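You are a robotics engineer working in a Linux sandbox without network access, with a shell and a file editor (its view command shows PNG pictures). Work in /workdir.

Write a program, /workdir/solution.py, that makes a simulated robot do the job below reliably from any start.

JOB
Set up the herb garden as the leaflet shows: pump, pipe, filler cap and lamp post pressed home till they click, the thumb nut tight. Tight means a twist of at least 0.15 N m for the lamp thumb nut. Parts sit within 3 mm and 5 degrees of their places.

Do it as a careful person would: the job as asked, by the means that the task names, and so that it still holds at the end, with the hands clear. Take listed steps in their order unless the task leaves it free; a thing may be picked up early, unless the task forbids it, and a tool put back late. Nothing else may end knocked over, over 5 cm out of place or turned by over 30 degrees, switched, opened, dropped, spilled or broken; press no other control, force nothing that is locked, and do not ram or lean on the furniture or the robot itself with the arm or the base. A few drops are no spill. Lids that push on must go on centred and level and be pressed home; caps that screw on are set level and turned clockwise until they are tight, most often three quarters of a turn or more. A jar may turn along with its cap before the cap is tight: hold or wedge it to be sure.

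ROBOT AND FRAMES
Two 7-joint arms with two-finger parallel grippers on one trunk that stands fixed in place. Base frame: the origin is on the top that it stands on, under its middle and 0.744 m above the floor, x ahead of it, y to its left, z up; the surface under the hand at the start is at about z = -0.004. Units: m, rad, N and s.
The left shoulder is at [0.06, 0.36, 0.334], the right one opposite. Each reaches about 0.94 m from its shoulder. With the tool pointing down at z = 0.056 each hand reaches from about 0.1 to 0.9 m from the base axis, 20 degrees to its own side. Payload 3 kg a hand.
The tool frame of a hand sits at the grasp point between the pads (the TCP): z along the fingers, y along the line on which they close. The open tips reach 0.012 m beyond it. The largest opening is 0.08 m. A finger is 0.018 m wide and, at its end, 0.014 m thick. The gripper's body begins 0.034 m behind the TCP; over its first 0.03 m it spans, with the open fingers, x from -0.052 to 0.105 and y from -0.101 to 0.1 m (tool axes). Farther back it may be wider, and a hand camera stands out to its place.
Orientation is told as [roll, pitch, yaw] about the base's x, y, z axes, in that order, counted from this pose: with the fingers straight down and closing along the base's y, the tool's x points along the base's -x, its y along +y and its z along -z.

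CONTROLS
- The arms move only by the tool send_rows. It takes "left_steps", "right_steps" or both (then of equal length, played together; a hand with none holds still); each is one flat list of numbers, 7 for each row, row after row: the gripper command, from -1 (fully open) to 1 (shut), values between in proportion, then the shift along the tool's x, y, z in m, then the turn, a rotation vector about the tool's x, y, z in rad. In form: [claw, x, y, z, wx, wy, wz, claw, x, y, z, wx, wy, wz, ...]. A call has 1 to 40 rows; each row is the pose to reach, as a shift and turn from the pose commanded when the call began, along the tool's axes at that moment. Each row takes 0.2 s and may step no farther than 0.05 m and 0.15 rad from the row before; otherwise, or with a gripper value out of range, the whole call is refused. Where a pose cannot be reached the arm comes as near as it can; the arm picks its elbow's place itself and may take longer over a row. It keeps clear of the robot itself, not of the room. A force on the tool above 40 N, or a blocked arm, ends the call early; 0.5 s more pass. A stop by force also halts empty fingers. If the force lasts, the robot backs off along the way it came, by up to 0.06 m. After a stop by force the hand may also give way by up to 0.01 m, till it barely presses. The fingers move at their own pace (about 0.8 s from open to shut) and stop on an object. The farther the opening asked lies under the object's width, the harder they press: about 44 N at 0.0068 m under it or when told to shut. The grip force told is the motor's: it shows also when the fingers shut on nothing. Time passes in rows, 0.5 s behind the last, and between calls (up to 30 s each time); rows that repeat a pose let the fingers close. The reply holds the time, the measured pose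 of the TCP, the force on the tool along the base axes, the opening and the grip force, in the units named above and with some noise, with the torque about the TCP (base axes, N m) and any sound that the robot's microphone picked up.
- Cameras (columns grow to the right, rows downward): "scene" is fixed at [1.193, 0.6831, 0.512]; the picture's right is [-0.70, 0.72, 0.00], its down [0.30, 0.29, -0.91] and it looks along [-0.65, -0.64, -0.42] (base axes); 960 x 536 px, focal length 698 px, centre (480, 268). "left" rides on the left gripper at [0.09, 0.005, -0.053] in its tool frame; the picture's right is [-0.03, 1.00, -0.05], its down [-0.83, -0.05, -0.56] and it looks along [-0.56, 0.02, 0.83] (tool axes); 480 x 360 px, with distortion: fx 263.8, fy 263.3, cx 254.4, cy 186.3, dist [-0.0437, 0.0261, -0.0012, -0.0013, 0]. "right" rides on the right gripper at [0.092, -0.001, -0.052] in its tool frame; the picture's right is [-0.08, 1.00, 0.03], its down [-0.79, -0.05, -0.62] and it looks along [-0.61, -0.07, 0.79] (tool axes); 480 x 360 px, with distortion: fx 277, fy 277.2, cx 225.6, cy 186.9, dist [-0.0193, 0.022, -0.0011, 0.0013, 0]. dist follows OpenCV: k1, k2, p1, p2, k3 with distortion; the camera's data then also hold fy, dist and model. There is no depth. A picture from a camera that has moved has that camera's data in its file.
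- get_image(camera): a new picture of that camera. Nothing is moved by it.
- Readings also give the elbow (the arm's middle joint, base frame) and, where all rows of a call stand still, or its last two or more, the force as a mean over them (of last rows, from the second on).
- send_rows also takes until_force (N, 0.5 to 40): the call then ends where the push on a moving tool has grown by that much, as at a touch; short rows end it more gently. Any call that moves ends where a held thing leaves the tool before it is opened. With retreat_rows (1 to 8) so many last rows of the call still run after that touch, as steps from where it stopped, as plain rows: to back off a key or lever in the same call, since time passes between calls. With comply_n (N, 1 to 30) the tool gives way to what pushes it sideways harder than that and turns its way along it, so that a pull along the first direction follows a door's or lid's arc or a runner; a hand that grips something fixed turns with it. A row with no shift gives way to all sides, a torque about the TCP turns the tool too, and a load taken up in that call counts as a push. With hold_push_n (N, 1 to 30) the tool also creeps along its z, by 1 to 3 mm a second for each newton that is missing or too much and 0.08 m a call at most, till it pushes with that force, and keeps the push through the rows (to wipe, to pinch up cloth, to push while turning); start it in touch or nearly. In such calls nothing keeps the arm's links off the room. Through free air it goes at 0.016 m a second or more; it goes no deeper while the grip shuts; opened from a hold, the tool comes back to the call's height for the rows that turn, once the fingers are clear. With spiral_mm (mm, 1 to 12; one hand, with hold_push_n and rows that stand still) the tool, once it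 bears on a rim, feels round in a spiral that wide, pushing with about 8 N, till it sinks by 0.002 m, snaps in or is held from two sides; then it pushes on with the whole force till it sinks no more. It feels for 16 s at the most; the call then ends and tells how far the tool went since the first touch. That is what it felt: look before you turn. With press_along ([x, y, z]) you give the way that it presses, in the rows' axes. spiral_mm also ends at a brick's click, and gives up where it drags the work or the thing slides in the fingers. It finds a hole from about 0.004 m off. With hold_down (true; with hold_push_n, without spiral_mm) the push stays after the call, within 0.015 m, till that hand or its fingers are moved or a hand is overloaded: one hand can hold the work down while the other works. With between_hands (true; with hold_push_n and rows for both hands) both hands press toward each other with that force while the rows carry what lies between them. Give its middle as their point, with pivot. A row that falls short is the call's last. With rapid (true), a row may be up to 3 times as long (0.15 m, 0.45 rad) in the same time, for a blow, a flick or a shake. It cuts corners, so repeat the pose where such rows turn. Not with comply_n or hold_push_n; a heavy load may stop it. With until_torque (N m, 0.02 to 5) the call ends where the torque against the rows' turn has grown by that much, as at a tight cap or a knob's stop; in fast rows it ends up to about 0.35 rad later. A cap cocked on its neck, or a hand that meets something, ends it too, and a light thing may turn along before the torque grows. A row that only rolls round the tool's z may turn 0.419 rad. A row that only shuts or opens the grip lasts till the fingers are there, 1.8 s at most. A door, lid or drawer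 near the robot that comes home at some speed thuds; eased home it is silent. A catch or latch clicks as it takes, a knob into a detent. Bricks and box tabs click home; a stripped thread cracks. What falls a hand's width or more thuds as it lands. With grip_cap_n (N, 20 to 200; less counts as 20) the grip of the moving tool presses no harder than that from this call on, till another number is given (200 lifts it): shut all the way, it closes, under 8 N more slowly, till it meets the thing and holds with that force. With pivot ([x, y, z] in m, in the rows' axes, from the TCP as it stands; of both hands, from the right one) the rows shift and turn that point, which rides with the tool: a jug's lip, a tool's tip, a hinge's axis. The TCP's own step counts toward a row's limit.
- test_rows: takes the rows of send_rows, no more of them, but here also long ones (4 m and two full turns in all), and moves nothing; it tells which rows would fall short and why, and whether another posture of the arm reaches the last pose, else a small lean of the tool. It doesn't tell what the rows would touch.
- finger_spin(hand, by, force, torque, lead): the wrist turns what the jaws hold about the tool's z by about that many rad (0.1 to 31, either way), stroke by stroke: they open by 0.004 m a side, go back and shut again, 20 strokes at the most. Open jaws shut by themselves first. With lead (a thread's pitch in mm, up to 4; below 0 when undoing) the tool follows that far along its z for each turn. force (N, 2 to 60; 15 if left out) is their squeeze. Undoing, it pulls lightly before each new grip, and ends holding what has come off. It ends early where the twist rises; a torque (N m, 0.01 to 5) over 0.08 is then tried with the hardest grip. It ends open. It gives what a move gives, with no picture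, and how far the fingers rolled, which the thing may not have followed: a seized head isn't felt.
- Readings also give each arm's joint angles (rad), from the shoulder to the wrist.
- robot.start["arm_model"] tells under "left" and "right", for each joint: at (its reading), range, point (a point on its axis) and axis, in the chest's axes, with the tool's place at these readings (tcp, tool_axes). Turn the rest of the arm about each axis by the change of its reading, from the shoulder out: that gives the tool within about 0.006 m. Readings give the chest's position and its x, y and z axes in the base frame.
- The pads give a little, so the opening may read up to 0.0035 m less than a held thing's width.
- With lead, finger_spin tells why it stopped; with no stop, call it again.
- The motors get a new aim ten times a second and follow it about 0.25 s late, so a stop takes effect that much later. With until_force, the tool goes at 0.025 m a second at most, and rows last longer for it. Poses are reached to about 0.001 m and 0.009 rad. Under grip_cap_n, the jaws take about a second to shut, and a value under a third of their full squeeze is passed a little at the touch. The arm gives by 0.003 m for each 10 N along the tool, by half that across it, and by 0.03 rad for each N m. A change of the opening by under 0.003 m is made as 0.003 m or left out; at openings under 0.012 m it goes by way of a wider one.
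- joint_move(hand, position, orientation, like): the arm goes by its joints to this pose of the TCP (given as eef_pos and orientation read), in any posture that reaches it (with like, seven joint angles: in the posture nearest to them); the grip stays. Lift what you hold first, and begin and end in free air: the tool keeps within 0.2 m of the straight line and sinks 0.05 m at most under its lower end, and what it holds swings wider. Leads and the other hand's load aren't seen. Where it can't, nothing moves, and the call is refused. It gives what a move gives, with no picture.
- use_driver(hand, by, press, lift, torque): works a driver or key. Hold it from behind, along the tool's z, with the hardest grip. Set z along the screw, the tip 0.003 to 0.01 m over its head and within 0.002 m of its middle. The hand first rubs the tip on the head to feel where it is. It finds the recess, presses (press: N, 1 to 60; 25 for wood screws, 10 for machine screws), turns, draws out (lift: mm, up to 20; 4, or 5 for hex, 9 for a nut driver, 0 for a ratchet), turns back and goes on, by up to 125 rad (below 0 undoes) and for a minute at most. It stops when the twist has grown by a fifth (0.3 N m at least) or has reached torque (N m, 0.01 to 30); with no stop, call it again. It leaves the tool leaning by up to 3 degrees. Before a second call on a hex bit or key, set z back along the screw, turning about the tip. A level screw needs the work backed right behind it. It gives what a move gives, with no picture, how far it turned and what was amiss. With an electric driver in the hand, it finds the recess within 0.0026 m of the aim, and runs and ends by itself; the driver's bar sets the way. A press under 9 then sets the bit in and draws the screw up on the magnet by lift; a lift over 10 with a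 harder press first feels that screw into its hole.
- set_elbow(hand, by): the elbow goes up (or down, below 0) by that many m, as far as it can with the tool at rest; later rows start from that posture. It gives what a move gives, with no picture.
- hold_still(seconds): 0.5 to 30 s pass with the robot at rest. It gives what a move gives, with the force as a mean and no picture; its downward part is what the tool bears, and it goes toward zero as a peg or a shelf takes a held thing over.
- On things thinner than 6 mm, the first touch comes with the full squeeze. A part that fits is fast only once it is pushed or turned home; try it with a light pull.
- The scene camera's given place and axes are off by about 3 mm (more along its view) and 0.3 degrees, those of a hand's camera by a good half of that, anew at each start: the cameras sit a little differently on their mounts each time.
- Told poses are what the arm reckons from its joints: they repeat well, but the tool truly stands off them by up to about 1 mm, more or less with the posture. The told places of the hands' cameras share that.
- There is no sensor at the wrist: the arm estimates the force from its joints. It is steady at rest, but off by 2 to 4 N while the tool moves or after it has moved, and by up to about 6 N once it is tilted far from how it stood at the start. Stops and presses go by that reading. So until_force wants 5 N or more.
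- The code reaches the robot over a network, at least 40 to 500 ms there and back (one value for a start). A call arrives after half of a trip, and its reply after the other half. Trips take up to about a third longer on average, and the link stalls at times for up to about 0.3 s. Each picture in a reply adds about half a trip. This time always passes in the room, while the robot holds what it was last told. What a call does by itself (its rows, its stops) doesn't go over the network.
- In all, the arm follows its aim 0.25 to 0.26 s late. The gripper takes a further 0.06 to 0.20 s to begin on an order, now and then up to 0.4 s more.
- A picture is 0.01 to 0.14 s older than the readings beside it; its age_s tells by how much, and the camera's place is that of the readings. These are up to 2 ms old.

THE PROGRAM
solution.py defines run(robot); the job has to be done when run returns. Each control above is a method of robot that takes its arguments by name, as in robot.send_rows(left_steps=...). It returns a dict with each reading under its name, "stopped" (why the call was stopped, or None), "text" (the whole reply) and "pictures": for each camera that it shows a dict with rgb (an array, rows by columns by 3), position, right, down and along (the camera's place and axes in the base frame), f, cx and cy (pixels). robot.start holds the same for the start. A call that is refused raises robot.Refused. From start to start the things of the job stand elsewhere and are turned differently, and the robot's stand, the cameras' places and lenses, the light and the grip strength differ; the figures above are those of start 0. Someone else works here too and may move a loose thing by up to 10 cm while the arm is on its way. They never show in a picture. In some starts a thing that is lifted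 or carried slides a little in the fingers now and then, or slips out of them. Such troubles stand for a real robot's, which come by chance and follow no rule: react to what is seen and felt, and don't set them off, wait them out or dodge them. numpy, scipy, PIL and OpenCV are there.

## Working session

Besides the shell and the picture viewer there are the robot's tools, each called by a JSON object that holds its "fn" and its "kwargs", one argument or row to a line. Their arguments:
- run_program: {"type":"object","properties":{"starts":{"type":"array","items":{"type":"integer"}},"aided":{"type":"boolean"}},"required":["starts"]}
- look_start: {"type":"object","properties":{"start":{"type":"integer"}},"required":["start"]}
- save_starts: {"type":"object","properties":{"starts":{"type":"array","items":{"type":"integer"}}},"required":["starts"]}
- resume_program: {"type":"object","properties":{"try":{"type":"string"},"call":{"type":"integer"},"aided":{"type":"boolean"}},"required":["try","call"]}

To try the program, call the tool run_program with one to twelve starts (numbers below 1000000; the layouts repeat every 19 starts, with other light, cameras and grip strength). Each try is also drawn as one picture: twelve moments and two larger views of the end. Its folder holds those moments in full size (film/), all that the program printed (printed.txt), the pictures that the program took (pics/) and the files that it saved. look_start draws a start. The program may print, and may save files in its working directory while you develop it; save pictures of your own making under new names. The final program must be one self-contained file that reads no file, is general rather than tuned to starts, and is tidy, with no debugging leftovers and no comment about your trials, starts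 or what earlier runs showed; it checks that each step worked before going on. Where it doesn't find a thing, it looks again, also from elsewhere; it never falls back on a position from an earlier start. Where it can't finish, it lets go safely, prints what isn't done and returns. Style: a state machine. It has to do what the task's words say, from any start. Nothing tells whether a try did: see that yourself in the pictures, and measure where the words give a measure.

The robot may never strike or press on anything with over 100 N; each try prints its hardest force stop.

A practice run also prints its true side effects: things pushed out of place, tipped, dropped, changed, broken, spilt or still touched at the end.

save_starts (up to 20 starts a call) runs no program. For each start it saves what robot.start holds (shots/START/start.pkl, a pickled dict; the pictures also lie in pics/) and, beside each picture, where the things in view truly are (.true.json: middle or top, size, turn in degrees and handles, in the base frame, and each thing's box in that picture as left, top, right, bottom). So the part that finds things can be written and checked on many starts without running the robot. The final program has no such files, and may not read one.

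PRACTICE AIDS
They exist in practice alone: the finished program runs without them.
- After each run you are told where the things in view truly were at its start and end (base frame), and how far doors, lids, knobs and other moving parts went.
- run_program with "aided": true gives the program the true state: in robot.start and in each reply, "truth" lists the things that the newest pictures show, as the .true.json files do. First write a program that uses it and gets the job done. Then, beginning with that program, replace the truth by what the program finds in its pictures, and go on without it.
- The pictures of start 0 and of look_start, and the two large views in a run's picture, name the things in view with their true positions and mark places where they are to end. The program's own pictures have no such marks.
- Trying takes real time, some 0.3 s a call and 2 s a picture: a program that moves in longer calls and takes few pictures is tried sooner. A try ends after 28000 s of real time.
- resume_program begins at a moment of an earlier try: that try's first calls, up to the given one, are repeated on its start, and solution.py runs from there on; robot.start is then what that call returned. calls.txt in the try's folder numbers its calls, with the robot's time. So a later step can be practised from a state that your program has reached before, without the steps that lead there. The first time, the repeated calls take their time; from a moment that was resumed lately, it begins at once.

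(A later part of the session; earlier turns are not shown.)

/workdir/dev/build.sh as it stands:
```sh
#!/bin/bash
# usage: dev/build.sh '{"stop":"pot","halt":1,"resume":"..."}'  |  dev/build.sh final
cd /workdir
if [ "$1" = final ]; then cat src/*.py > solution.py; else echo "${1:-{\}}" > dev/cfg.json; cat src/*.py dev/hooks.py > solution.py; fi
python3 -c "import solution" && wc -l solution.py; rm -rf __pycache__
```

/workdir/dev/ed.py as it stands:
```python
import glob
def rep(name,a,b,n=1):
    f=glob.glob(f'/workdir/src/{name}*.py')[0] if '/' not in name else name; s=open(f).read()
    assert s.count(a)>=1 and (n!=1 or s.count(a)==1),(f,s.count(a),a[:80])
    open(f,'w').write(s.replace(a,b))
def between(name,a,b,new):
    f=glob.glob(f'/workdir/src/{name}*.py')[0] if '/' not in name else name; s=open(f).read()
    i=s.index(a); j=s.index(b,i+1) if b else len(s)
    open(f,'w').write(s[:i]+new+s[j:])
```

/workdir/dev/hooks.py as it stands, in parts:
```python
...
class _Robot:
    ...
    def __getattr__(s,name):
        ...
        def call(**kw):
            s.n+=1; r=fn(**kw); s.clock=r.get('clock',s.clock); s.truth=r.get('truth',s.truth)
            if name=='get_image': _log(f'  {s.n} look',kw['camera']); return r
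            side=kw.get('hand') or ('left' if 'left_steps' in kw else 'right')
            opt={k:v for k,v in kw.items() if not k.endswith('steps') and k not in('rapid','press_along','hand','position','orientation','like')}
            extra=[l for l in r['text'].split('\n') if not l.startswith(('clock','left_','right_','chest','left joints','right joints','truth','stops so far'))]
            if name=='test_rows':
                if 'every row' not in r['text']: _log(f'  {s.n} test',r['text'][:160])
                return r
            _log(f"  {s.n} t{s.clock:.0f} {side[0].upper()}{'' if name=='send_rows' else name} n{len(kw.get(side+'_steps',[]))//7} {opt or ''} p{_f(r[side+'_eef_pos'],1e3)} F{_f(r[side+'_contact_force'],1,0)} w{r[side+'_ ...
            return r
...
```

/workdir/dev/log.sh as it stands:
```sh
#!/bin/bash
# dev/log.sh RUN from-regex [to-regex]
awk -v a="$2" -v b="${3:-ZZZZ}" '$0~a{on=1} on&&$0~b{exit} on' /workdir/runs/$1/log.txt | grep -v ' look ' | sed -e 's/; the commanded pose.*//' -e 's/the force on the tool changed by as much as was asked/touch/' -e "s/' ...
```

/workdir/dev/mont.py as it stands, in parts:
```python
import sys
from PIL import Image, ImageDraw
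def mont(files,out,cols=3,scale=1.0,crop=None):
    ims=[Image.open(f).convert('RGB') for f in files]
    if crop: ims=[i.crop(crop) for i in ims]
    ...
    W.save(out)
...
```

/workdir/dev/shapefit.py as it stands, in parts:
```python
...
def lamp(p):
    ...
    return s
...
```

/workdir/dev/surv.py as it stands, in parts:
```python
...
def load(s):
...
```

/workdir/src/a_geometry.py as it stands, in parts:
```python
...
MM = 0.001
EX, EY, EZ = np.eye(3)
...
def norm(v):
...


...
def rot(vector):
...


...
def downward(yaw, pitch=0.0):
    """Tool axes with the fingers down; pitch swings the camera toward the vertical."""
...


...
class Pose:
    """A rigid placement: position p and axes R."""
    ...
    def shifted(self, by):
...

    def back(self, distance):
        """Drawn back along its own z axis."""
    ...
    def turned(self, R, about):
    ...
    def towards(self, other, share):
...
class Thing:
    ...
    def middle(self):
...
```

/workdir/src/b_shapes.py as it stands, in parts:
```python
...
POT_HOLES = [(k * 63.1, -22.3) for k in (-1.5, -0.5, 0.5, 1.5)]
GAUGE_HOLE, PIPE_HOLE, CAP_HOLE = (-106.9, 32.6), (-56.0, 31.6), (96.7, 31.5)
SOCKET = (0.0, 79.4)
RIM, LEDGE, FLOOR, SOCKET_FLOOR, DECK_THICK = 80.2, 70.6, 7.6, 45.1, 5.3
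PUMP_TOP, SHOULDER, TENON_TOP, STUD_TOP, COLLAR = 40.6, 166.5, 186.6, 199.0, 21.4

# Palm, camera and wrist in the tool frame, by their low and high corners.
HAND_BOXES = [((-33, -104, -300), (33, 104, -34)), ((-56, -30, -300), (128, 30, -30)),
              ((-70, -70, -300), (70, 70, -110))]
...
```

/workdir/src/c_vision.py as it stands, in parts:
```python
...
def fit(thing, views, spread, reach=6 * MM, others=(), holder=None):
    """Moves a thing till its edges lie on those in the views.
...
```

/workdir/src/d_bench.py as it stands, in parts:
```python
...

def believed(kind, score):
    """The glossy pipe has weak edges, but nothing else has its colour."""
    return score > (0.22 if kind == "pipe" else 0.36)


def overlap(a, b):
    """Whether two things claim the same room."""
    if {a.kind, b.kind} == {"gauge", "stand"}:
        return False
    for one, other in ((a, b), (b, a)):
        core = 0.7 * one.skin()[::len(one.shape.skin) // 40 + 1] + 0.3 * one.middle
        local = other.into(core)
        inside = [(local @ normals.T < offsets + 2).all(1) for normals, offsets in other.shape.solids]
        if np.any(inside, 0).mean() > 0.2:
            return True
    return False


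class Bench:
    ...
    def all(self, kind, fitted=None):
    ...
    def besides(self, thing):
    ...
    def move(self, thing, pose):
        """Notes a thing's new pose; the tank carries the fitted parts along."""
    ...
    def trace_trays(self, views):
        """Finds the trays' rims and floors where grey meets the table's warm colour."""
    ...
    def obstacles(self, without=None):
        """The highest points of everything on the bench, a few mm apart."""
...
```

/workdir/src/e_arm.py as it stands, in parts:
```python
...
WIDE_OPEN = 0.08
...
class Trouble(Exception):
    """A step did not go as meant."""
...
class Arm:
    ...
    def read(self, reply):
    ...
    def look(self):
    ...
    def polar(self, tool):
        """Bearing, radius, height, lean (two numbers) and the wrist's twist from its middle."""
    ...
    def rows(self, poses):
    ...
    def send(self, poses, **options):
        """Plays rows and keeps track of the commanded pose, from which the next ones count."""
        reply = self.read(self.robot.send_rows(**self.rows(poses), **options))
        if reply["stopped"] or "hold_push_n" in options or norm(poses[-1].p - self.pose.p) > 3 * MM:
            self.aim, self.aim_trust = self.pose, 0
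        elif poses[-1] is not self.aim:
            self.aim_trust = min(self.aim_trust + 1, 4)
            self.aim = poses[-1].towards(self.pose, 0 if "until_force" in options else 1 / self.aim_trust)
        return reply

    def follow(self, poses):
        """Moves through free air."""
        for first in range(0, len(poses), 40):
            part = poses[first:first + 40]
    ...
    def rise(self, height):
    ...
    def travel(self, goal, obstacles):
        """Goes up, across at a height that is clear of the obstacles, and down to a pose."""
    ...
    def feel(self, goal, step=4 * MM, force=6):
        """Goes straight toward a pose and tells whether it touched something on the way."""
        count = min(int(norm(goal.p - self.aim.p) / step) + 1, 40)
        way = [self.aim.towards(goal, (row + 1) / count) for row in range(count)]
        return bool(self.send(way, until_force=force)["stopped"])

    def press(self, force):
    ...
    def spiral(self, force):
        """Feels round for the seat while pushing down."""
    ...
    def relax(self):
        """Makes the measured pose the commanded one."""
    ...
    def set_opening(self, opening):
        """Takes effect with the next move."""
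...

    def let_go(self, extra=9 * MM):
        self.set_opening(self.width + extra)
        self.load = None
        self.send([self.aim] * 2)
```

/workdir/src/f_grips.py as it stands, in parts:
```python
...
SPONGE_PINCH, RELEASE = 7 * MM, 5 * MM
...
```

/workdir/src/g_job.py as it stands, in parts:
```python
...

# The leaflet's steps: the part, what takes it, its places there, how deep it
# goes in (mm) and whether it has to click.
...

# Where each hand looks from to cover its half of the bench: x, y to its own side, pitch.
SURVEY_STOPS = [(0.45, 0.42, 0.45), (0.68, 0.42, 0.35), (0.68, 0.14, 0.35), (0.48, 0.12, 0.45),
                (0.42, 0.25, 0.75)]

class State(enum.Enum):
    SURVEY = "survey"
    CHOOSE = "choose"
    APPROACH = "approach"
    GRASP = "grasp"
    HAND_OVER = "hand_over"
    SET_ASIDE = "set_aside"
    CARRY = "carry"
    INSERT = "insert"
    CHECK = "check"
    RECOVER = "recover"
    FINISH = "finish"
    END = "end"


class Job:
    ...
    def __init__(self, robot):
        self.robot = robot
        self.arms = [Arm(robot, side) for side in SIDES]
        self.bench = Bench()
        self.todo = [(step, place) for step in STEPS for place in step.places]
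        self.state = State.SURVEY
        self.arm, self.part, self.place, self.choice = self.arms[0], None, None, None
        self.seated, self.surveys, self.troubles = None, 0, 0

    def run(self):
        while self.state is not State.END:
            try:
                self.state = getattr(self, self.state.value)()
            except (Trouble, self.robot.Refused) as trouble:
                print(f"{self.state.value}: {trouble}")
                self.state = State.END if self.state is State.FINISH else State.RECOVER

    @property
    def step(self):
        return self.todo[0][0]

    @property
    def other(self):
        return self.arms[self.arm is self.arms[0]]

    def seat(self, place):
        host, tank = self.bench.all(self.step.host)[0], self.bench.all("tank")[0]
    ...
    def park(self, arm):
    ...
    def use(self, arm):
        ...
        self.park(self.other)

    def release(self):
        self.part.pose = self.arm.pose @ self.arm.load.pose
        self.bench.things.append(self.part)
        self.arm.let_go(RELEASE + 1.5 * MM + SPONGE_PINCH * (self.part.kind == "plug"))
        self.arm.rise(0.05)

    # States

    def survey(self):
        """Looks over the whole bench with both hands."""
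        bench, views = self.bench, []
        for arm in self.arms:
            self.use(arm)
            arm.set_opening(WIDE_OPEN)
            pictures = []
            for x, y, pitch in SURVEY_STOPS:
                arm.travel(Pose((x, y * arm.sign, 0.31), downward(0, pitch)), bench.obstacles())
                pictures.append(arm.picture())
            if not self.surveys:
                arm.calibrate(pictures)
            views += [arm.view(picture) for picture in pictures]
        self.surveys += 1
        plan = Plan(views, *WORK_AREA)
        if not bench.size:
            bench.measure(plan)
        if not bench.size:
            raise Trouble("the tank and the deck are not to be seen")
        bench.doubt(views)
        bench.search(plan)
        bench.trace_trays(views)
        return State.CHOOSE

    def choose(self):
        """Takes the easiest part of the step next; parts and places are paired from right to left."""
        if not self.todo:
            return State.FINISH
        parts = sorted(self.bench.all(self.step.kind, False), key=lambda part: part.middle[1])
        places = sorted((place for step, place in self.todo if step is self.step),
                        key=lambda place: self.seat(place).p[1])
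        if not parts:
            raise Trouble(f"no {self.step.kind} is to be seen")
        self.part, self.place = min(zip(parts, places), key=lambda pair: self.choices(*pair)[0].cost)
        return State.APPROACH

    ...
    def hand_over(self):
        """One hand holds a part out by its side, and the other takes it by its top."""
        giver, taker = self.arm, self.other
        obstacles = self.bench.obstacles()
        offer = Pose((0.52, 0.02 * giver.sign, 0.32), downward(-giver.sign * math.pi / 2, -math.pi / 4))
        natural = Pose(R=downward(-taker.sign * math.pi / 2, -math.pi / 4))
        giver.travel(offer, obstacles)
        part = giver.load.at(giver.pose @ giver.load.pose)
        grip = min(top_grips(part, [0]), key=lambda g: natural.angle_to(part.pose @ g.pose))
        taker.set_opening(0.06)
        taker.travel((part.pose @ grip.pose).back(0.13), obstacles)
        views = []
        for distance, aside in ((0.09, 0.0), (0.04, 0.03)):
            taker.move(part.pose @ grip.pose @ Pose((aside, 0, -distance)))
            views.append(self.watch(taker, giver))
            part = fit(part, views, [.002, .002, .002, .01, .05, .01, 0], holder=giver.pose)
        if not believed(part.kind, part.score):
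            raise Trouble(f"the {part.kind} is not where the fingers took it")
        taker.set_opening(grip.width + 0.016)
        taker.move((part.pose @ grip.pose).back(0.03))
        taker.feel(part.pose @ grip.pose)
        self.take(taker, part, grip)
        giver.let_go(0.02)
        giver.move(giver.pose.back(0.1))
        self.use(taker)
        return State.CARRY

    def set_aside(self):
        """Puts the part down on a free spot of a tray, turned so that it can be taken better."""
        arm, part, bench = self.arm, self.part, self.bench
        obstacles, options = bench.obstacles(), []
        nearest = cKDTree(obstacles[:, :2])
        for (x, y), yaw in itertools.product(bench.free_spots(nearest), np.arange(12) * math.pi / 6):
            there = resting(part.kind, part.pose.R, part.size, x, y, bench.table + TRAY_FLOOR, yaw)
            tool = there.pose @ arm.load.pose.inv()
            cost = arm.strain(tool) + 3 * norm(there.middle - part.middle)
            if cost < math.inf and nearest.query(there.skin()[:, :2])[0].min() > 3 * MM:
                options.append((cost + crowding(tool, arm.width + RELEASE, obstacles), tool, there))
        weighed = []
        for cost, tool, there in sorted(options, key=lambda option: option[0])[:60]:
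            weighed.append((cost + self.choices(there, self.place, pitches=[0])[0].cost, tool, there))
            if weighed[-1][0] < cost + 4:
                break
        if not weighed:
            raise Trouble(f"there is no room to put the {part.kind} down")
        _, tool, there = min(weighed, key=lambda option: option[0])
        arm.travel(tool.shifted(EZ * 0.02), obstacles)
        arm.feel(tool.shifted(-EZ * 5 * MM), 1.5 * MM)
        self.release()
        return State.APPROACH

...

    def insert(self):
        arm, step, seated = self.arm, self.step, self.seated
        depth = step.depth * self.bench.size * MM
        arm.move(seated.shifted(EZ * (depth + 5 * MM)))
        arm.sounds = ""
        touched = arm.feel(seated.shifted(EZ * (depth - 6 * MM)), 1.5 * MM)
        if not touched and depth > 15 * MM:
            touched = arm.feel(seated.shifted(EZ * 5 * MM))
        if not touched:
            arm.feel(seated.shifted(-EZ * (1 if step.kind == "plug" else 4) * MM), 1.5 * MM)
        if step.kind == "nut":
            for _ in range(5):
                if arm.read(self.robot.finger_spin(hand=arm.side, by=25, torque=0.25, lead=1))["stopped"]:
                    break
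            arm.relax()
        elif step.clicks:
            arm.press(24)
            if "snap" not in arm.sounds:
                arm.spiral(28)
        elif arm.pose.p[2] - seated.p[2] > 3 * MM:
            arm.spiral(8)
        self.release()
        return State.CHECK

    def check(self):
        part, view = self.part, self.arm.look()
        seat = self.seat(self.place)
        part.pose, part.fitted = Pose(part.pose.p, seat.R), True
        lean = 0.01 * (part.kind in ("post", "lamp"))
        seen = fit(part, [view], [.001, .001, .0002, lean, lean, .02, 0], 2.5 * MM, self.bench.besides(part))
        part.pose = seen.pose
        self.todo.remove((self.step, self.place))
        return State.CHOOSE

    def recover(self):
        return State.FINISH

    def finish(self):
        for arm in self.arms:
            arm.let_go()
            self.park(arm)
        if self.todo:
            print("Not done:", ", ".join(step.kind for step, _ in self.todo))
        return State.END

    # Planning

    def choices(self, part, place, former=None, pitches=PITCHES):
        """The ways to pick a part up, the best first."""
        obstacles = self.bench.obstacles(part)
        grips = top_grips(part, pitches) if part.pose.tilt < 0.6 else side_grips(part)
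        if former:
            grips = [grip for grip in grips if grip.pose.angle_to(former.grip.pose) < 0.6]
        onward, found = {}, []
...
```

```bash
cd /workdir && dev/log.sh 020_start3 '^CHECK lamp' | cut -c1-400; python3 dev/mont.py 2 0.8 $(ls runs/020_start3/ov/*_nut.jpg | tail -1) runs/020_start3/ov/0489_lamp.jpg
```

```text
CHECK lamp call 474 t744 wall0
    fit check lamp s0.48 d(0.1,0,0.1) a(-0.2,0.7,0.2) -> p(321.2,-35.1,203.0) tilt0.7
CHOOSE nut call 475 t744 wall1
APPROACH nut call 475 t744 wall1
  477 t748 L n11  p(437.9,239.7,163.8) F(0,2,1) w59.6 g0
    fit settle nut s0.64 d(-0.2,0.2,0) a(0,0,0) -> p(437.9,239.3,-1.4)
  480 t750 L n4  p(437.5,239.2,63.5) F(1,0,1) w40.6 g0
    fit settle nut s0.61 d(0,0,0) a(0,0,0) -> p(437.9,239.3,-1.4)
GRASP nut call 481 t750 wall7
    choice left cost0.0 carry w27.0 open41 gc0.0 tool(437.9,239.3,13.6) polar(-0.31,0.40,0.01,-0.00,-0.00,0.05)
  482 t752 L n3  p(438.0,239.8,48.9) F(1,0,1) w40.6 g0
  483 t754 L n9 {uf: 6} p(438.3,239.2,13.2) F(-1,1,1) w40.6 g0
  484 t756 L n2 {grip_cap_n: 200} p(438.4,239.2,13.3) F(-1,1,2) w26.9 g24
  485 t757 L n4  p(437.6,239.7,63.1) F(0,0,1) w26.9 g25
CARRY nut call 485 t757 wall14
  486 t761 L n16  p(321.1,-35.3,349.4) F(-0,1,2) w26.9 g25
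    fit load nut s0.46 d(0,0,-0.3) a(0,0,0) -> p(321.2,-34.8,335.1) tilt0.2
    fit host lamp s0.89 d(-0.5,0.9,0) a(0.3,2.0,0.1) -> p(320.7,-34.2,203.0) tilt2.6
  488 t763 L n5  p(321.8,-34.7,264.2) F(-0,1,-0) w26.9 g25
    fit load nut s0.50 d(0,0,-0.1) a(0,0,0) -> p(321.7,-34.2,249.9) tilt0.1
    fit host lamp s0.82 d(0,-0.3,0) a(-0.4,0.2,-0.2) -> p(320.8,-34.5,203.0) tilt2.9
INSERT nut call 489 t763 wall24
    seated(321.8,-34.8,238.1) polar(-0.99,0.47,0.24,0.00,0.00,0.11) seat(321.8,-34.4,223.9)
  490 t765 L n3  p(321.9,-35.2,254.0) F(-1,0,1) w26.9 g25
  491 t767 L n8 {uf: 6} p(321.6,-34.7,244.1) F(-0,1,4) w26.9 g25
  492 t768 L n6 {uf: 6} p(321.6,-34.7,244.1) F(-0,1,2) w26.9 g25 >> stopped in row 3: touch
  493 t831 Lfinger_spin n0 {by: 25, torque: 0.25, lead: 1} p(321.6,-34.6,240.3) F(0,1,1) w42.0 g0 >> fingers rolled: 18.326 strokes: 7
  494 t892 Lfinger_spin n0 {by: 25, torque: 0.25, lead: 1} p(321.5,-34.4,237.1) F(-0,1,1) w41.8 g0 >> fingers rolled: 15.533 strokes: 6
  495 t917 Lfinger_spin n0 {by: 25, torque: 0.25, lead: 1} p(321.5,-34.1,236.5) F(-0,1,0) w41.8 g0 >> fingers rolled: 2.356 strokes: 3 stopped: the twist at the wrist rose to the torque asked for
  496 t918 Ljoint_move n0  p(321.4,-34.1,236.5) F(-0,1,0) w41.8 g0
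  497 t919 L n2  p(321.5,-34.1,236.5) F(-0,1,0) w48.7 g0
  498 t920 L n4  p(321.1,-33.9,286.4) F(1,0,0) w48.7 g0
CHECK nut call 498 t920 wall469
    fit check nut s0.67 d(-0.8,-1.1,0.1) a(0,0,0) -> p(320.7,-35.0,222.3)
CHOOSE - call 499 t920 wall470
FINISH - call 499 t920 wall470
  500 t922 L n2  p(321.3,-33.9,286.2) F(1,0,0) w57.7 g0
  501 t925 L n13  p(420.2,420.4,330.0) F(-2,1,2) w57.7 g0
  502 t926 R n2  p(421.9,-419.3,330.1) F(2,0,1) w28.9 g0
```

View /workdir/tmp/m.png

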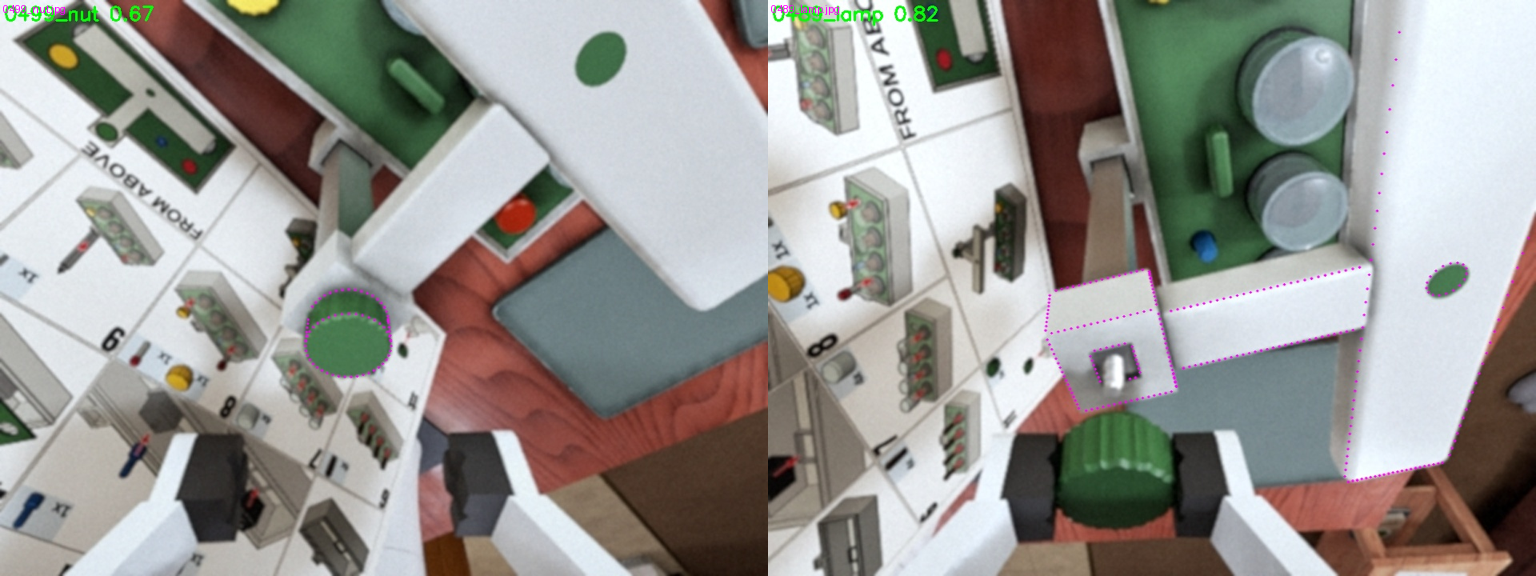

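```bash
cd /workdir
cat > solution.py <<'E'
import numpy as np
def run(robot):
    def show(tag,r):
        print(tag,np.round(np.array(r['left_eef_pos'])*1e3,1),np.round(r['left_orientation'],3),np.round(r['left_contact_force'],0),np.round(r['left_torque'],3),r['stopped'],r.get('heard'))
        return r
    r=show('start',robot.start)
    show('shut',robot.send_rows(left_steps=[1,0,0,0,0,0,0]*3))
    for k in range(12):
        show('turn',robot.send_rows(left_steps=[1,0,0,0,0,0,0.01 if k<6 else 0.05]*4))
    show('open',robot.send_rows(left_steps=[0,0,0,0,0,0,0]*3))
E
```

```text
(no output)
```

{"fn": "resume_program", "kwargs": {
  "try": "020_start3",
  "call": 496,
  "aided": true
}}

```text
start 3: the program ran to its end; ended at 938 s after 14 calls; force stops 0; side effects: the hand isn't clear of hg nut; picture: runs/021_start3/film.png
truly, at the start (base frame, m): herb garden tank middle [0.383, -0.024, 0.034], turned 100.0 degrees; planting deck middle [0.462, -0.432, 0.013], turned 6.0 degrees; net pot middle [0.614, -0.163, 0.023], turned -139.0 degrees; seed plug middle [0.667, 0.175, 0.028]; sprouting dome middle [0.626, -0.025, 0.017], turned 169.0 degrees; net pot middle [0.527, -0.328, 0.023], turned 53.0 degrees; seed plug middle [0.516, -0.279, 0.028]; sprouting dome middle [0.345, -0.328, 0.017], turned 125.0 degrees; net pot middle [0.61, -0.33, 0.023], turned -32.0 degrees; seed plug middle [0.445, -0.274, 0.028]; sprouting dome middle [0.427, -0.321, 0.017], turned -80.0 degrees; net pot middle [0.607, 0.035, 0.023], turned 104.0 degrees; seed plug middle [0.31, -0.195, 0.024]; sprouting dome middle [0.627, -0.088, 0.017], turned -109.0 degrees; water gauge middle [0.546, -0.254, 0.035], turned -18.0 degrees; grow lamp middle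 [0.501, 0.322, 0.009], turned 178.0 degrees
truly, at the end (base frame, m): herb garden tank middle [0.382, -0.024, 0.034], turned 100.0 degrees; planting deck middle [0.397, -0.022, 0.078], turned 100.0 degrees; net pot middle [0.413, 0.011, 0.056], turned -159.0 degrees; seed plug middle [0.402, 0.072, 0.066]; sprouting dome middle [0.402, 0.072, 0.091], turned 164.0 degrees; net pot middle [0.424, -0.05, 0.056], turned 19.0 degrees; seed plug middle [0.434, -0.11, 0.065]; sprouting dome middle [0.434, -0.11, 0.091], turned 165.0 degrees; net pot middle [0.434, -0.111, 0.056], turned -21.0 degrees; seed plug middle [0.424, -0.05, 0.065]; sprouting dome middle [0.425, -0.05, 0.091], turned -10.0 degrees; net pot middle [0.402, 0.072, 0.056], turned 146.0 degrees; seed plug middle [0.413, 0.011, 0.065]; sprouting dome middle [0.412, 0.01, 0.091], turned -99.0 degrees; water gauge middle [0.383, -0.131, 0.051], turned -23.0 degrees; grow lamp middle [0.373, -0.027, 0.213], turned 99.0 degrees
start [321.3 -34.1 236.6] [-0.004 -0.009 -2.328] [-0.  1.  0.] [0.02 0.1  0.13] None None
shut [321.4 -34.1 236.6] [-0.004 -0.009 -2.328] [0. 0. 0.] [0.03 0.12 0.12] None None
turn [321.4 -34.1 236.6] [-0.004 -0.009 -2.332] [0. 0. 0.] [0.05 0.11 0.32] None None
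turn [321.5 -34.1 236.6] [-0.003 -0.009 -2.342] [0. 0. 0.] [0.1  0.13 0.36] None None
turn [321.5 -34.1 236.6] [-0.004 -0.009 -2.353] [ 1. -0.  0.] [0.16 0.14 0.28] None None
turn [321.5 -34.1 236.6] [-0.003 -0.009 -2.361] [ 1. -0.  1.] [0.13 0.12 0.27] None None
turn [321.5 -34.1 236.6] [-0.004 -0.009 -2.37 ] [1. 0. 0.] [0.12 0.15 0.31] None None
turn [321.5 -34.1 236.6] [-0.003 -0.007 -2.38 ] [1. 0. 1.] [0.11 0.15 0.36] None None
turn [321.5 -34.1 236.6] [-2.00e-03 -7.00e-03 -2.43e+00] [-1. -0.  0.] [0.16 0.07 0.21] None None
turn [321.6 -34.1 236.6] [-2.000e-03 -7.000e-03 -2.475e+00] [0. 1. 1.] [0.13 0.35 0.5 ] None None
turn [321.6 -34.  236.6] [-2.000e-03 -7.000e-03 -2.526e+00] [ 0. -1.  0.] [-0.17  0.08  0.55] None None
turn [321.7 -34.  236.6] [ 0.    -0.007 -2.574] [1. 0. 1.] [-0.31  0.17  0.47] None None
turn [321.8 -34.  236.6] [ 0.    -0.007 -2.627] [0. 1. 2.] [-0.03  0.22  0.42] None None
turn [322.2 -33.9 236.5] [ 0.    -0.009 -2.681] [ 0. -0.  2.] [-0.03  0.24  0.32] None None
open [322.1 -33.9 236.4] [ 0.    -0.009 -2.689] [-0. -0.  2.] [-0.04  0.17  0.03] None None
```

```bash
cd /workdir && cat > solution.py <<'E'
import numpy as np
def run(robot):
    def series(tag,claw,step,n):
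        out=[]
        for k in range(n):
            r=robot.send_rows(left_steps=[claw,0,0,0,0,0,step]*3); out.append(f"{r['left_torque'][2]:.2f}"+(str(r['heard']) if r.get('heard') else ''))
        print(tag,' '.join(out),np.round(np.array(r['left_eef_pos'])*1e3,1),r['left_orientation'][2],r['left_gripper_width'],r.get("left joints allow a turn about the tool's z of"))
    series('free back',0,-0.1,8)
    series('free fwd',0,0.05,8)
    series('free back',0,-0.4,3)
    series('free fwd',0,0.05,3)
    series('shut',1,0,1)
    series('turn',1,0.1,18)
    series('open',0,0,1)
    series('free fwd',0,0.05,4)
E
```

```text
(no output)
```

{"fn": "resume_program", "kwargs": {
  "try": "020_start3",
  "call": 496,
  "aided": true
}}

```text
start 3: the program ran to its end; ended at 976 s after 46 calls; force stops 0; side effects: the hand isn't clear of hg nut; picture: runs/022_start3/film.png
truly, at the start (base frame, m): herb garden tank middle [0.383, -0.024, 0.034], turned 100.0 degrees; planting deck middle [0.462, -0.432, 0.013], turned 6.0 degrees; net pot middle [0.614, -0.163, 0.023], turned -139.0 degrees; seed plug middle [0.667, 0.175, 0.028]; sprouting dome middle [0.626, -0.025, 0.017], turned 169.0 degrees; net pot middle [0.527, -0.328, 0.023], turned 53.0 degrees; seed plug middle [0.516, -0.279, 0.028]; sprouting dome middle [0.345, -0.328, 0.017], turned 125.0 degrees; net pot middle [0.61, -0.33, 0.023], turned -32.0 degrees; seed plug middle [0.445, -0.274, 0.028]; sprouting dome middle [0.427, -0.321, 0.017], turned -80.0 degrees; net pot middle [0.607, 0.035, 0.023], turned 104.0 degrees; seed plug middle [0.31, -0.195, 0.024]; sprouting dome middle [0.627, -0.088, 0.017], turned -109.0 degrees; water gauge middle [0.546, -0.254, 0.035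], turned -18.0 degrees; grow lamp middle [0.501, 0.322, 0.009], turned 178.0 degrees
truly, at the end (base frame, m): herb garden tank middle [0.382, -0.024, 0.034], turned 100.0 degrees; planting deck middle [0.397, -0.022, 0.078], turned 100.0 degrees; net pot middle [0.413, 0.011, 0.056], turned -159.0 degrees; seed plug middle [0.402, 0.072, 0.066]; sprouting dome middle [0.402, 0.072, 0.091], turned 164.0 degrees; net pot middle [0.424, -0.05, 0.056], turned 19.0 degrees; seed plug middle [0.434, -0.11, 0.065]; sprouting dome middle [0.434, -0.11, 0.091], turned 165.0 degrees; net pot middle [0.434, -0.111, 0.056], turned -21.0 degrees; seed plug middle [0.424, -0.05, 0.065]; sprouting dome middle [0.425, -0.05, 0.091], turned -10.0 degrees; net pot middle [0.402, 0.072, 0.056], turned 146.0 degrees; seed plug middle [0.413, 0.011, 0.065]; sprouting dome middle [0.412, 0.01, 0.091], turned -99.0 degrees; water gauge middle [0.383, -0.131, 0.051], turned -23.0 degrees; grow lamp middle [0.373, -0.027, 0.213], turned 99.0 degrees
free back 0.11 0.10 0.06 0.13 0.08 0.18 0.28 0.27 [321.3 -34.1 236.2] -1.525 0.0418 [2.967, -2.618]
free fwd 0.03 0.07 0.01 0.14 0.25 0.16 0.18 0.06 [321.8 -34.3 236.5] -1.929 0.0388 [2.618, -3.665]
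free back 0.09 0.07 0.19 [321.6 -34.4 236.5] -0.724 0.0388 [3.84, -1.92]
free fwd 0.15 -0.05 0.01 [321.6 -34.4 236.5] -0.873 0.0388 [3.665, -2.618]
shut 0.08 [321.6 -34.4 236.5] -0.882 0.027 [3.665, -2.618]
turn 0.41 0.43 0.30 0.02 0.38 0.54 0.43 0.47 0.28 0.21 0.19 0.35 0.48 0.42 0.27 0.28 0.71 0.33 [321.5 -34.5 236.6] -2.672 0.027 [1.92, -3.84]
open 0.11 [321.4 -34.5 236.6] -2.677 0.04 [1.92, -3.84]
free fwd 0.08 -0.06 0.11 0.21 [321.5 -34.4 236.4] -2.875 0.04 [1.745, -4.014]
```

```bash
cd /workdir && cat > solution.py <<'E'
import numpy as np
def run(robot):
    for kw in (dict(by=3,torque=0.17,lead=1.25),dict(by=3,torque=0.22,lead=1.25),dict(by=3,torque=0.3,lead=1.25),dict(by=3,torque=0.5,lead=1.25),dict(by=3,torque=1.0,lead=1.25)):
        r=robot.finger_spin(hand='left',**kw)
        print(kw,round(r['clock']),np.round(np.array(r['left_eef_pos'])*1e3,1),r['stopped'],r.get('fingers rolled'),r.get('strokes'),r.get('heard'))
E
```

```text
(no output)
```

{"fn": "resume_program", "kwargs": {
  "try": "020_start3",
  "call": 496,
  "aided": true
}}

```text
start 3: the program ran to its end; ended at 996 s after 5 calls; force stops 0; side effects: the hand isn't clear of hg nut; picture: runs/023_start3/film.png
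truly, at the start (base frame, m): herb garden tank middle [0.383, -0.024, 0.034], turned 100.0 degrees; planting deck middle [0.462, -0.432, 0.013], turned 6.0 degrees; net pot middle [0.614, -0.163, 0.023], turned -139.0 degrees; seed plug middle [0.667, 0.175, 0.028]; sprouting dome middle [0.626, -0.025, 0.017], turned 169.0 degrees; net pot middle [0.527, -0.328, 0.023], turned 53.0 degrees; seed plug middle [0.516, -0.279, 0.028]; sprouting dome middle [0.345, -0.328, 0.017], turned 125.0 degrees; net pot middle [0.61, -0.33, 0.023], turned -32.0 degrees; seed plug middle [0.445, -0.274, 0.028]; sprouting dome middle [0.427, -0.321, 0.017], turned -80.0 degrees; net pot middle [0.607, 0.035, 0.023], turned 104.0 degrees; seed plug middle [0.31, -0.195, 0.024]; sprouting dome middle [0.627, -0.088, 0.017], turned -109.0 degrees; water gauge middle [0.546, -0.254, 0.035], turned -18.0 degrees; grow lamp middle [0.501, 0.322, 0.009], turned 178.0 degrees
truly, at the end (base frame, m): herb garden tank middle [0.382, -0.024, 0.034], turned 100.0 degrees; planting deck middle [0.397, -0.022, 0.078], turned 100.0 degrees; net pot middle [0.413, 0.011, 0.056], turned -159.0 degrees; seed plug middle [0.402, 0.072, 0.066]; sprouting dome middle [0.402, 0.072, 0.091], turned 164.0 degrees; net pot middle [0.424, -0.05, 0.056], turned 19.0 degrees; seed plug middle [0.434, -0.11, 0.065]; sprouting dome middle [0.434, -0.11, 0.091], turned 165.0 degrees; net pot middle [0.434, -0.111, 0.056], turned -21.0 degrees; seed plug middle [0.424, -0.05, 0.065]; sprouting dome middle [0.425, -0.05, 0.091], turned -10.0 degrees; net pot middle [0.402, 0.072, 0.056], turned 146.0 degrees; seed plug middle [0.413, 0.011, 0.065]; sprouting dome middle [0.412, 0.01, 0.091], turned -99.0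 degrees; water gauge middle [0.382, -0.131, 0.051], turned -23.0 degrees; grow lamp middle [0.373, -0.026, 0.213], turned 99.0 degrees
{'by': 3, 'torque': 0.17, 'lead': 1.25} 929 [321.6 -34.  236.6] the twist at the wrist rose to the torque asked for 0.0 2 None
{'by': 3, 'torque': 0.22, 'lead': 1.25} 941 [321.8 -33.8 236.5] the twist at the wrist rose to the torque asked for 0.0 2 None
{'by': 3, 'torque': 0.3, 'lead': 1.25} 953 [322.1 -33.6 236.3] the twist at the wrist rose to the torque asked for 0.035 2 None
{'by': 3, 'torque': 0.5, 'lead': 1.25} 972 [319.8 -34.2 237.3] None 3.002 3 None
{'by': 3, 'torque': 1.0, 'lead': 1.25} 996 [321.1 -34.3 236.8] None 3.002 3 None
```

```bash
cd /workdir
cat > tmp/p.py <<'E'
import sys; sys.path.insert(0,'dev')
from ed import *
# ---- arm
rep('e','''        reply = self.read(self.robot.send_rows(**self.rows(poses), **options))
''','''        reply = self.read(self.robot.send_rows(**self.rows(poses), **options))
''')
rep('e','''            self.aim = poses[-1].towards(self.pose, 0 if "until_force" in options else 1 / self.aim_trust)
        return reply
''','''            self.aim = poses[-1].towards(self.pose, 0 if "until_force" in options else 1 / self.aim_trust)
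        if self.load and (self.width < 3 * MM or self.squeeze < 0.5):
            kind, self.load = self.load.kind, None
            raise Trouble(f"the {kind} has slipped out")
        return reply
''')
rep('e','''        return bool(self.send(way, until_force=force)["stopped"])
''','''        stopped = self.send(way, until_force=force)["stopped"]
        if stopped and "force" not in stopped:
            raise Trouble(f"the {self.side} hand was stopped: {stopped}")
        return bool(stopped)
''')
rep('e','''    def let_go(self''','''    def screw(self, angle, torque):
        """Turns what is between the fingers, and tells whether the torque was reached."""
        self.load = None
        reply = self.read(self.robot.finger_spin(hand=self.side, by=angle, torque=torque,
                                                 lead=math.copysign(THREAD_PITCH, angle)))
        self.set_opening(self.width)
        self.relax()
        return "torque asked" in (reply["stopped"] or "")

    def let_go(self''')
rep('b','''
# Palm, camera''','''THREAD_PITCH = 1.25

# Palm, camera''')
# ---- bench
between('d','def believed','def overlap','''def believed(kind, score):
    """Long edges can match by chance. The glossy pipe has weak ones, but a colour of its own."""
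    return score > {"tank": 0.52, "deck": 0.45, "pipe": 0.22}.get(kind, 0.36)


''')
# ---- job
rep('g','''    INSERT = "insert"
''','''    INSERT = "insert"
    PRESS = "press"
    TIGHTEN = "tighten"
''')
between('g','''        self.seated, self.surveys''','''    @property
    def step''','''        self.seated, self.interrupted = None, None
        self.surveys, self.visits = 0, collections.Counter()

    def run(self):
        while self.state is not State.END:
            self.visits[self.state] += 1
            if self.visits[self.state] > PATIENCE:
                self.state = State.FINISH
            try:
                self.state = getattr(self, self.state.value)()
            except (Trouble, self.robot.Refused) as trouble:
                print(f"{self.state.value}: {trouble}")
                if self.state not in (State.RECOVER, State.SURVEY):
                    self.interrupted = self.state
                self.state = State.END if self.state is State.FINISH else State.RECOVER

''')
rep('g','''

class State(enum''','''
PATIENCE = 14  # how often a state may come up for one part
NUT_TORQUES = (0.25, 0.19)  # the second is for fingers that slip before the first


class State(enum''')
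rep('g','''            arm.set_opening(WIDE_OPEN)
            pictures = []
            for x, y, pitch in SURVEY_STOPS:
                arm.travel(Pose((x, y * arm.sign, 0.31), downward(0, pitch)), bench.obstacles())
''','''            if not arm.load:
                arm.set_opening(WIDE_OPEN)
            pictures = []
            for x, y, pitch in SURVEY_STOPS:
                yaw = arm.sign * (0, -0.7, 0.5, -1.3)[self.surveys % 4]
                arm.travel(Pose((x, y * arm.sign, 0.31), downward(yaw, pitch)), bench.obstacles())
''')
rep('g','''        bench.trace_trays(views)
        return State.CHOOSE
''','''        if not len(bench.rims):
            bench.trace_trays(views)
        return self.resume()
''')
rep('g','''    def release(self):''','''    def resume(self):
        """The state in which to go on after a trouble."""
        holders = [arm for arm in self.arms if arm.load]
        if not holders:
            return State.CHOOSE
        self.use(holders[0])
        state = self.interrupted if self.interrupted in (State.HAND_OVER, State.SET_ASIDE) else self.purpose
        return state if self.visits[state] % 3 != 2 else State.SET_ASIDE

    def shortfall(self):
        """How far the part in the fingers stands above its seat."""
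        return self.arm.pose.p[2] - self.seated.p[2]

    def release(self):''')
rep('g','''        state = self.interrupted if self.interrupted in (State.HAND_OVER, State.SET_ASIDE) else self.purpose
        return state if self.visits[state] % 3 != 2 else State.SET_ASIDE
''','''        return self.purpose if self.visits[self.purpose] % 3 != 2 else State.SET_ASIDE
''')
rep('g','''                if self.state not in (State.RECOVER, State.SURVEY):
                    self.interrupted = self.state
''','')
rep('g','self.seated, self.interrupted = None, None','self.seated, self.purpose = None, None')
rep('g','''        arm.rise(0.05)
        return self.choice.use
''','''        self.purpose = self.choice.use
        arm.rise(0.05)
        return self.purpose
''')
rep('g','''        giver.let_go(0.02)
''','''        self.part.pose, self.purpose = Pose(part.pose.p), State.CARRY
        giver.let_go(0.02)
''')
rep('g','''        parts = sorted(self.bench.all(self.step.kind, False), key=lambda part: part.middle[1])''','''        parts = sorted(self.bench.all(self.step.kind, False), key=lambda part: part.middle[1])
        parts = [part for part in parts if not part.doubted] or parts''')
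between('g','    def insert(self):','    # Planning','''    def insert(self):
        """Lowers the part into its seat, and feels round for the seat if it bears too early."""
        arm, step = self.arm, self.step
        depth = step.depth * self.bench.size * MM
        arm.move(self.seated.shifted(EZ * (depth + 5 * MM)))
        arm.sounds = ""
        touched = self.lower(depth)
        if touched and self.shortfall() > (step.catch + 2.5) * MM:
            arm.spiral(8)
            touched = self.lower(depth)
        if self.shortfall() > (step.catch + 2.5) * MM or not (touched or step.kind == "plug"):
            raise Trouble(f"the {step.kind} did not go into its seat")
        if step.kind == "nut":
            return State.TIGHTEN
        return State.PRESS if step.catch else State.CHECK

    def press(self):
        """Presses the part home till it clicks."""
        arm = self.arm
        for push, force in ((arm.press, 22), (arm.press, 30), (arm.spiral, 30)):
            if "snap" not in arm.sounds:
                push(force)
        if "snap" not in arm.sounds and self.shortfall() > 1 * MM:
            raise Trouble(f"the {self.step.kind} did not click")
        return State.CHECK

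    def tighten(self):
        """Runs the nut down till it is tight on the lamp."""
        arm, slips, tight = self.arm, 0, False
        for _ in range(9):
            turns = max(self.shortfall() / MM / THREAD_PITCH, 0)
            if arm.screw(min(2 * math.pi * turns + 4, 25), NUT_TORQUES[slips > 2]):
                tight = True
                break
            slips += self.shortfall() < -1 * MM
        if tight and self.shortfall() < 3 * MM:
            return State.CHECK
        raise Trouble("the nut did not come tight on the lamp")

    def check(self):
        """Lets go and sees that the part sits in its place, if need be from another side."""
        arm, part, bench, seat = self.arm, self.part, self.bench, self.seat(self.place)
        self.release(Pose(seat.p + arm.pose.p - self.seated.p, seat.R))
        lean = 0.02 * (part.kind in ("post", "lamp"))
        views, part.fitted = [], True
        for turn in (0, -math.copysign(0.9, arm.polar(arm.aim)[5])):
            if turn:
                arm.travel(arm.aim.turned(rot(EZ * turn), seat.p).shifted(EZ * 0.05), bench.obstacles())
            views.append(arm.look())
            seen = fit(part, views, [.001, .001, .0003, lean, lean, .02, 0], 3 * MM, bench.besides(part))
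            if believed(part.kind, seen.score) and norm((seen.pose.p - seat.p)[:2]) < 3 * MM:
                part.pose = seen.pose
                self.todo.remove((self.step, self.place))
                self.visits.clear()
                return State.CHOOSE
        part.fitted, part.doubted = False, True
        raise Trouble(f"the {part.kind} does not sit in its place")

    def recover(self):
        """Draws the hands back, keeping what they hold, for a new look at the bench."""
        for arm in sorted(self.arms, key=lambda arm: bool(arm.load)):
            arm.relax()
            if not arm.load:
                arm.let_go()
            if norm(arm.pose.p - arm.home.p) > 0.02:
                arm.move(arm.aim.shifted(EZ * 0.07) if arm.load else arm.aim.back(0.07))
        return State.SURVEY

    def finish(self):
        """Puts down what is still held, clears the hands and tells what is left undone."""
        if self.todo:
            print("Not done:", ", ".join(step.kind for step, _ in self.todo))
        for arm in sorted(self.arms, key=lambda arm: bool(arm.load)):
            if arm.load:
                self.arm = arm
                self.set_aside()
            self.park(arm)
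        return State.END

    def lower(self, depth):
        """Goes down gently past the mouth of the seat and onto its bottom. Tells whether it touched."""
        beyond = 1 * MM if self.step.kind == "plug" else 5 * MM
        for height, pace in ((depth - 6 * MM, 1.5 * MM), (7 * MM, 3 * MM), (-beyond, 1.5 * MM)):
            if self.shortfall() > height + 1 * MM and self.arm.feel(self.seated.shifted(EZ * height), pace):
                return True
        return False

''')
between('g','    def release(self):','    # States','''    def release(self, pose):
        self.part.pose = pose
        self.bench.things.append(self.part)
        self.arm.let_go(RELEASE + 1.5 * MM + SPONGE_PINCH * (self.part.kind == "plug"))
        self.arm.rise(0.05)

''')
rep('g','''        self.release()
        return State.APPROACH''','''        self.release(arm.pose @ arm.load.pose)
        return State.APPROACH''')
between('g','# The leaflet','# Where each hand','''# The leaflet's steps: the part, what takes it, its places there, how deep it goes in,
# and how far short of that its catch or thread stops it (mm).
Step = collections.namedtuple("Step", "kind host places depth catch")
POT_FOOT = DECK_THICK - 38.9
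STEPS = [
    Step("pump", "tank", [(*PIPE_HOLE, FLOOR)], 11, 2.2),
    Step("pipe", "pump", [(0, 0, PUMP_TOP)], 9.4, 3),
    Step("deck", "tank", [(0, 0, LEDGE)], 20, 0),
    Step("pot", "deck", [(*hole, POT_FOOT) for hole in POT_HOLES], 39.4, 0),
    Step("plug", "deck", [(*hole, POT_FOOT + 4.5) for hole in POT_HOLES], 45.5, 0),
    Step("dome", "deck", [(*hole, POT_FOOT + 41.2) for hole in POT_HOLES], 23, 0),
    Step("cap", "deck", [(*CAP_HOLE, DECK_THICK - 9)], 9, 2.5),
    Step("gauge", "deck", [(*GAUGE_HOLE, DECK_THICK - 56)], 56, 0),
    Step("post", "tank", [(*SOCKET, SOCKET_FLOOR)], RIM - SOCKET_FLOOR, 2.5),
    Step("lamp", "post", [(0, 0, SHOULDER)], STUD_TOP - SHOULDER, 0),
    Step("nut", "lamp", [(0, 0, COLLAR - 1.2)], STUD_TOP - SHOULDER - COLLAR + 1.2, 7),
]

''')
rep('dev/hooks.py',"g{r[side+'_grip_force']:.0f}","g{r[side+'_grip_force']:.2g}")
E
python3 tmp/p.py && dev/build.sh '{}'
```

```text
1761 solution.py
```

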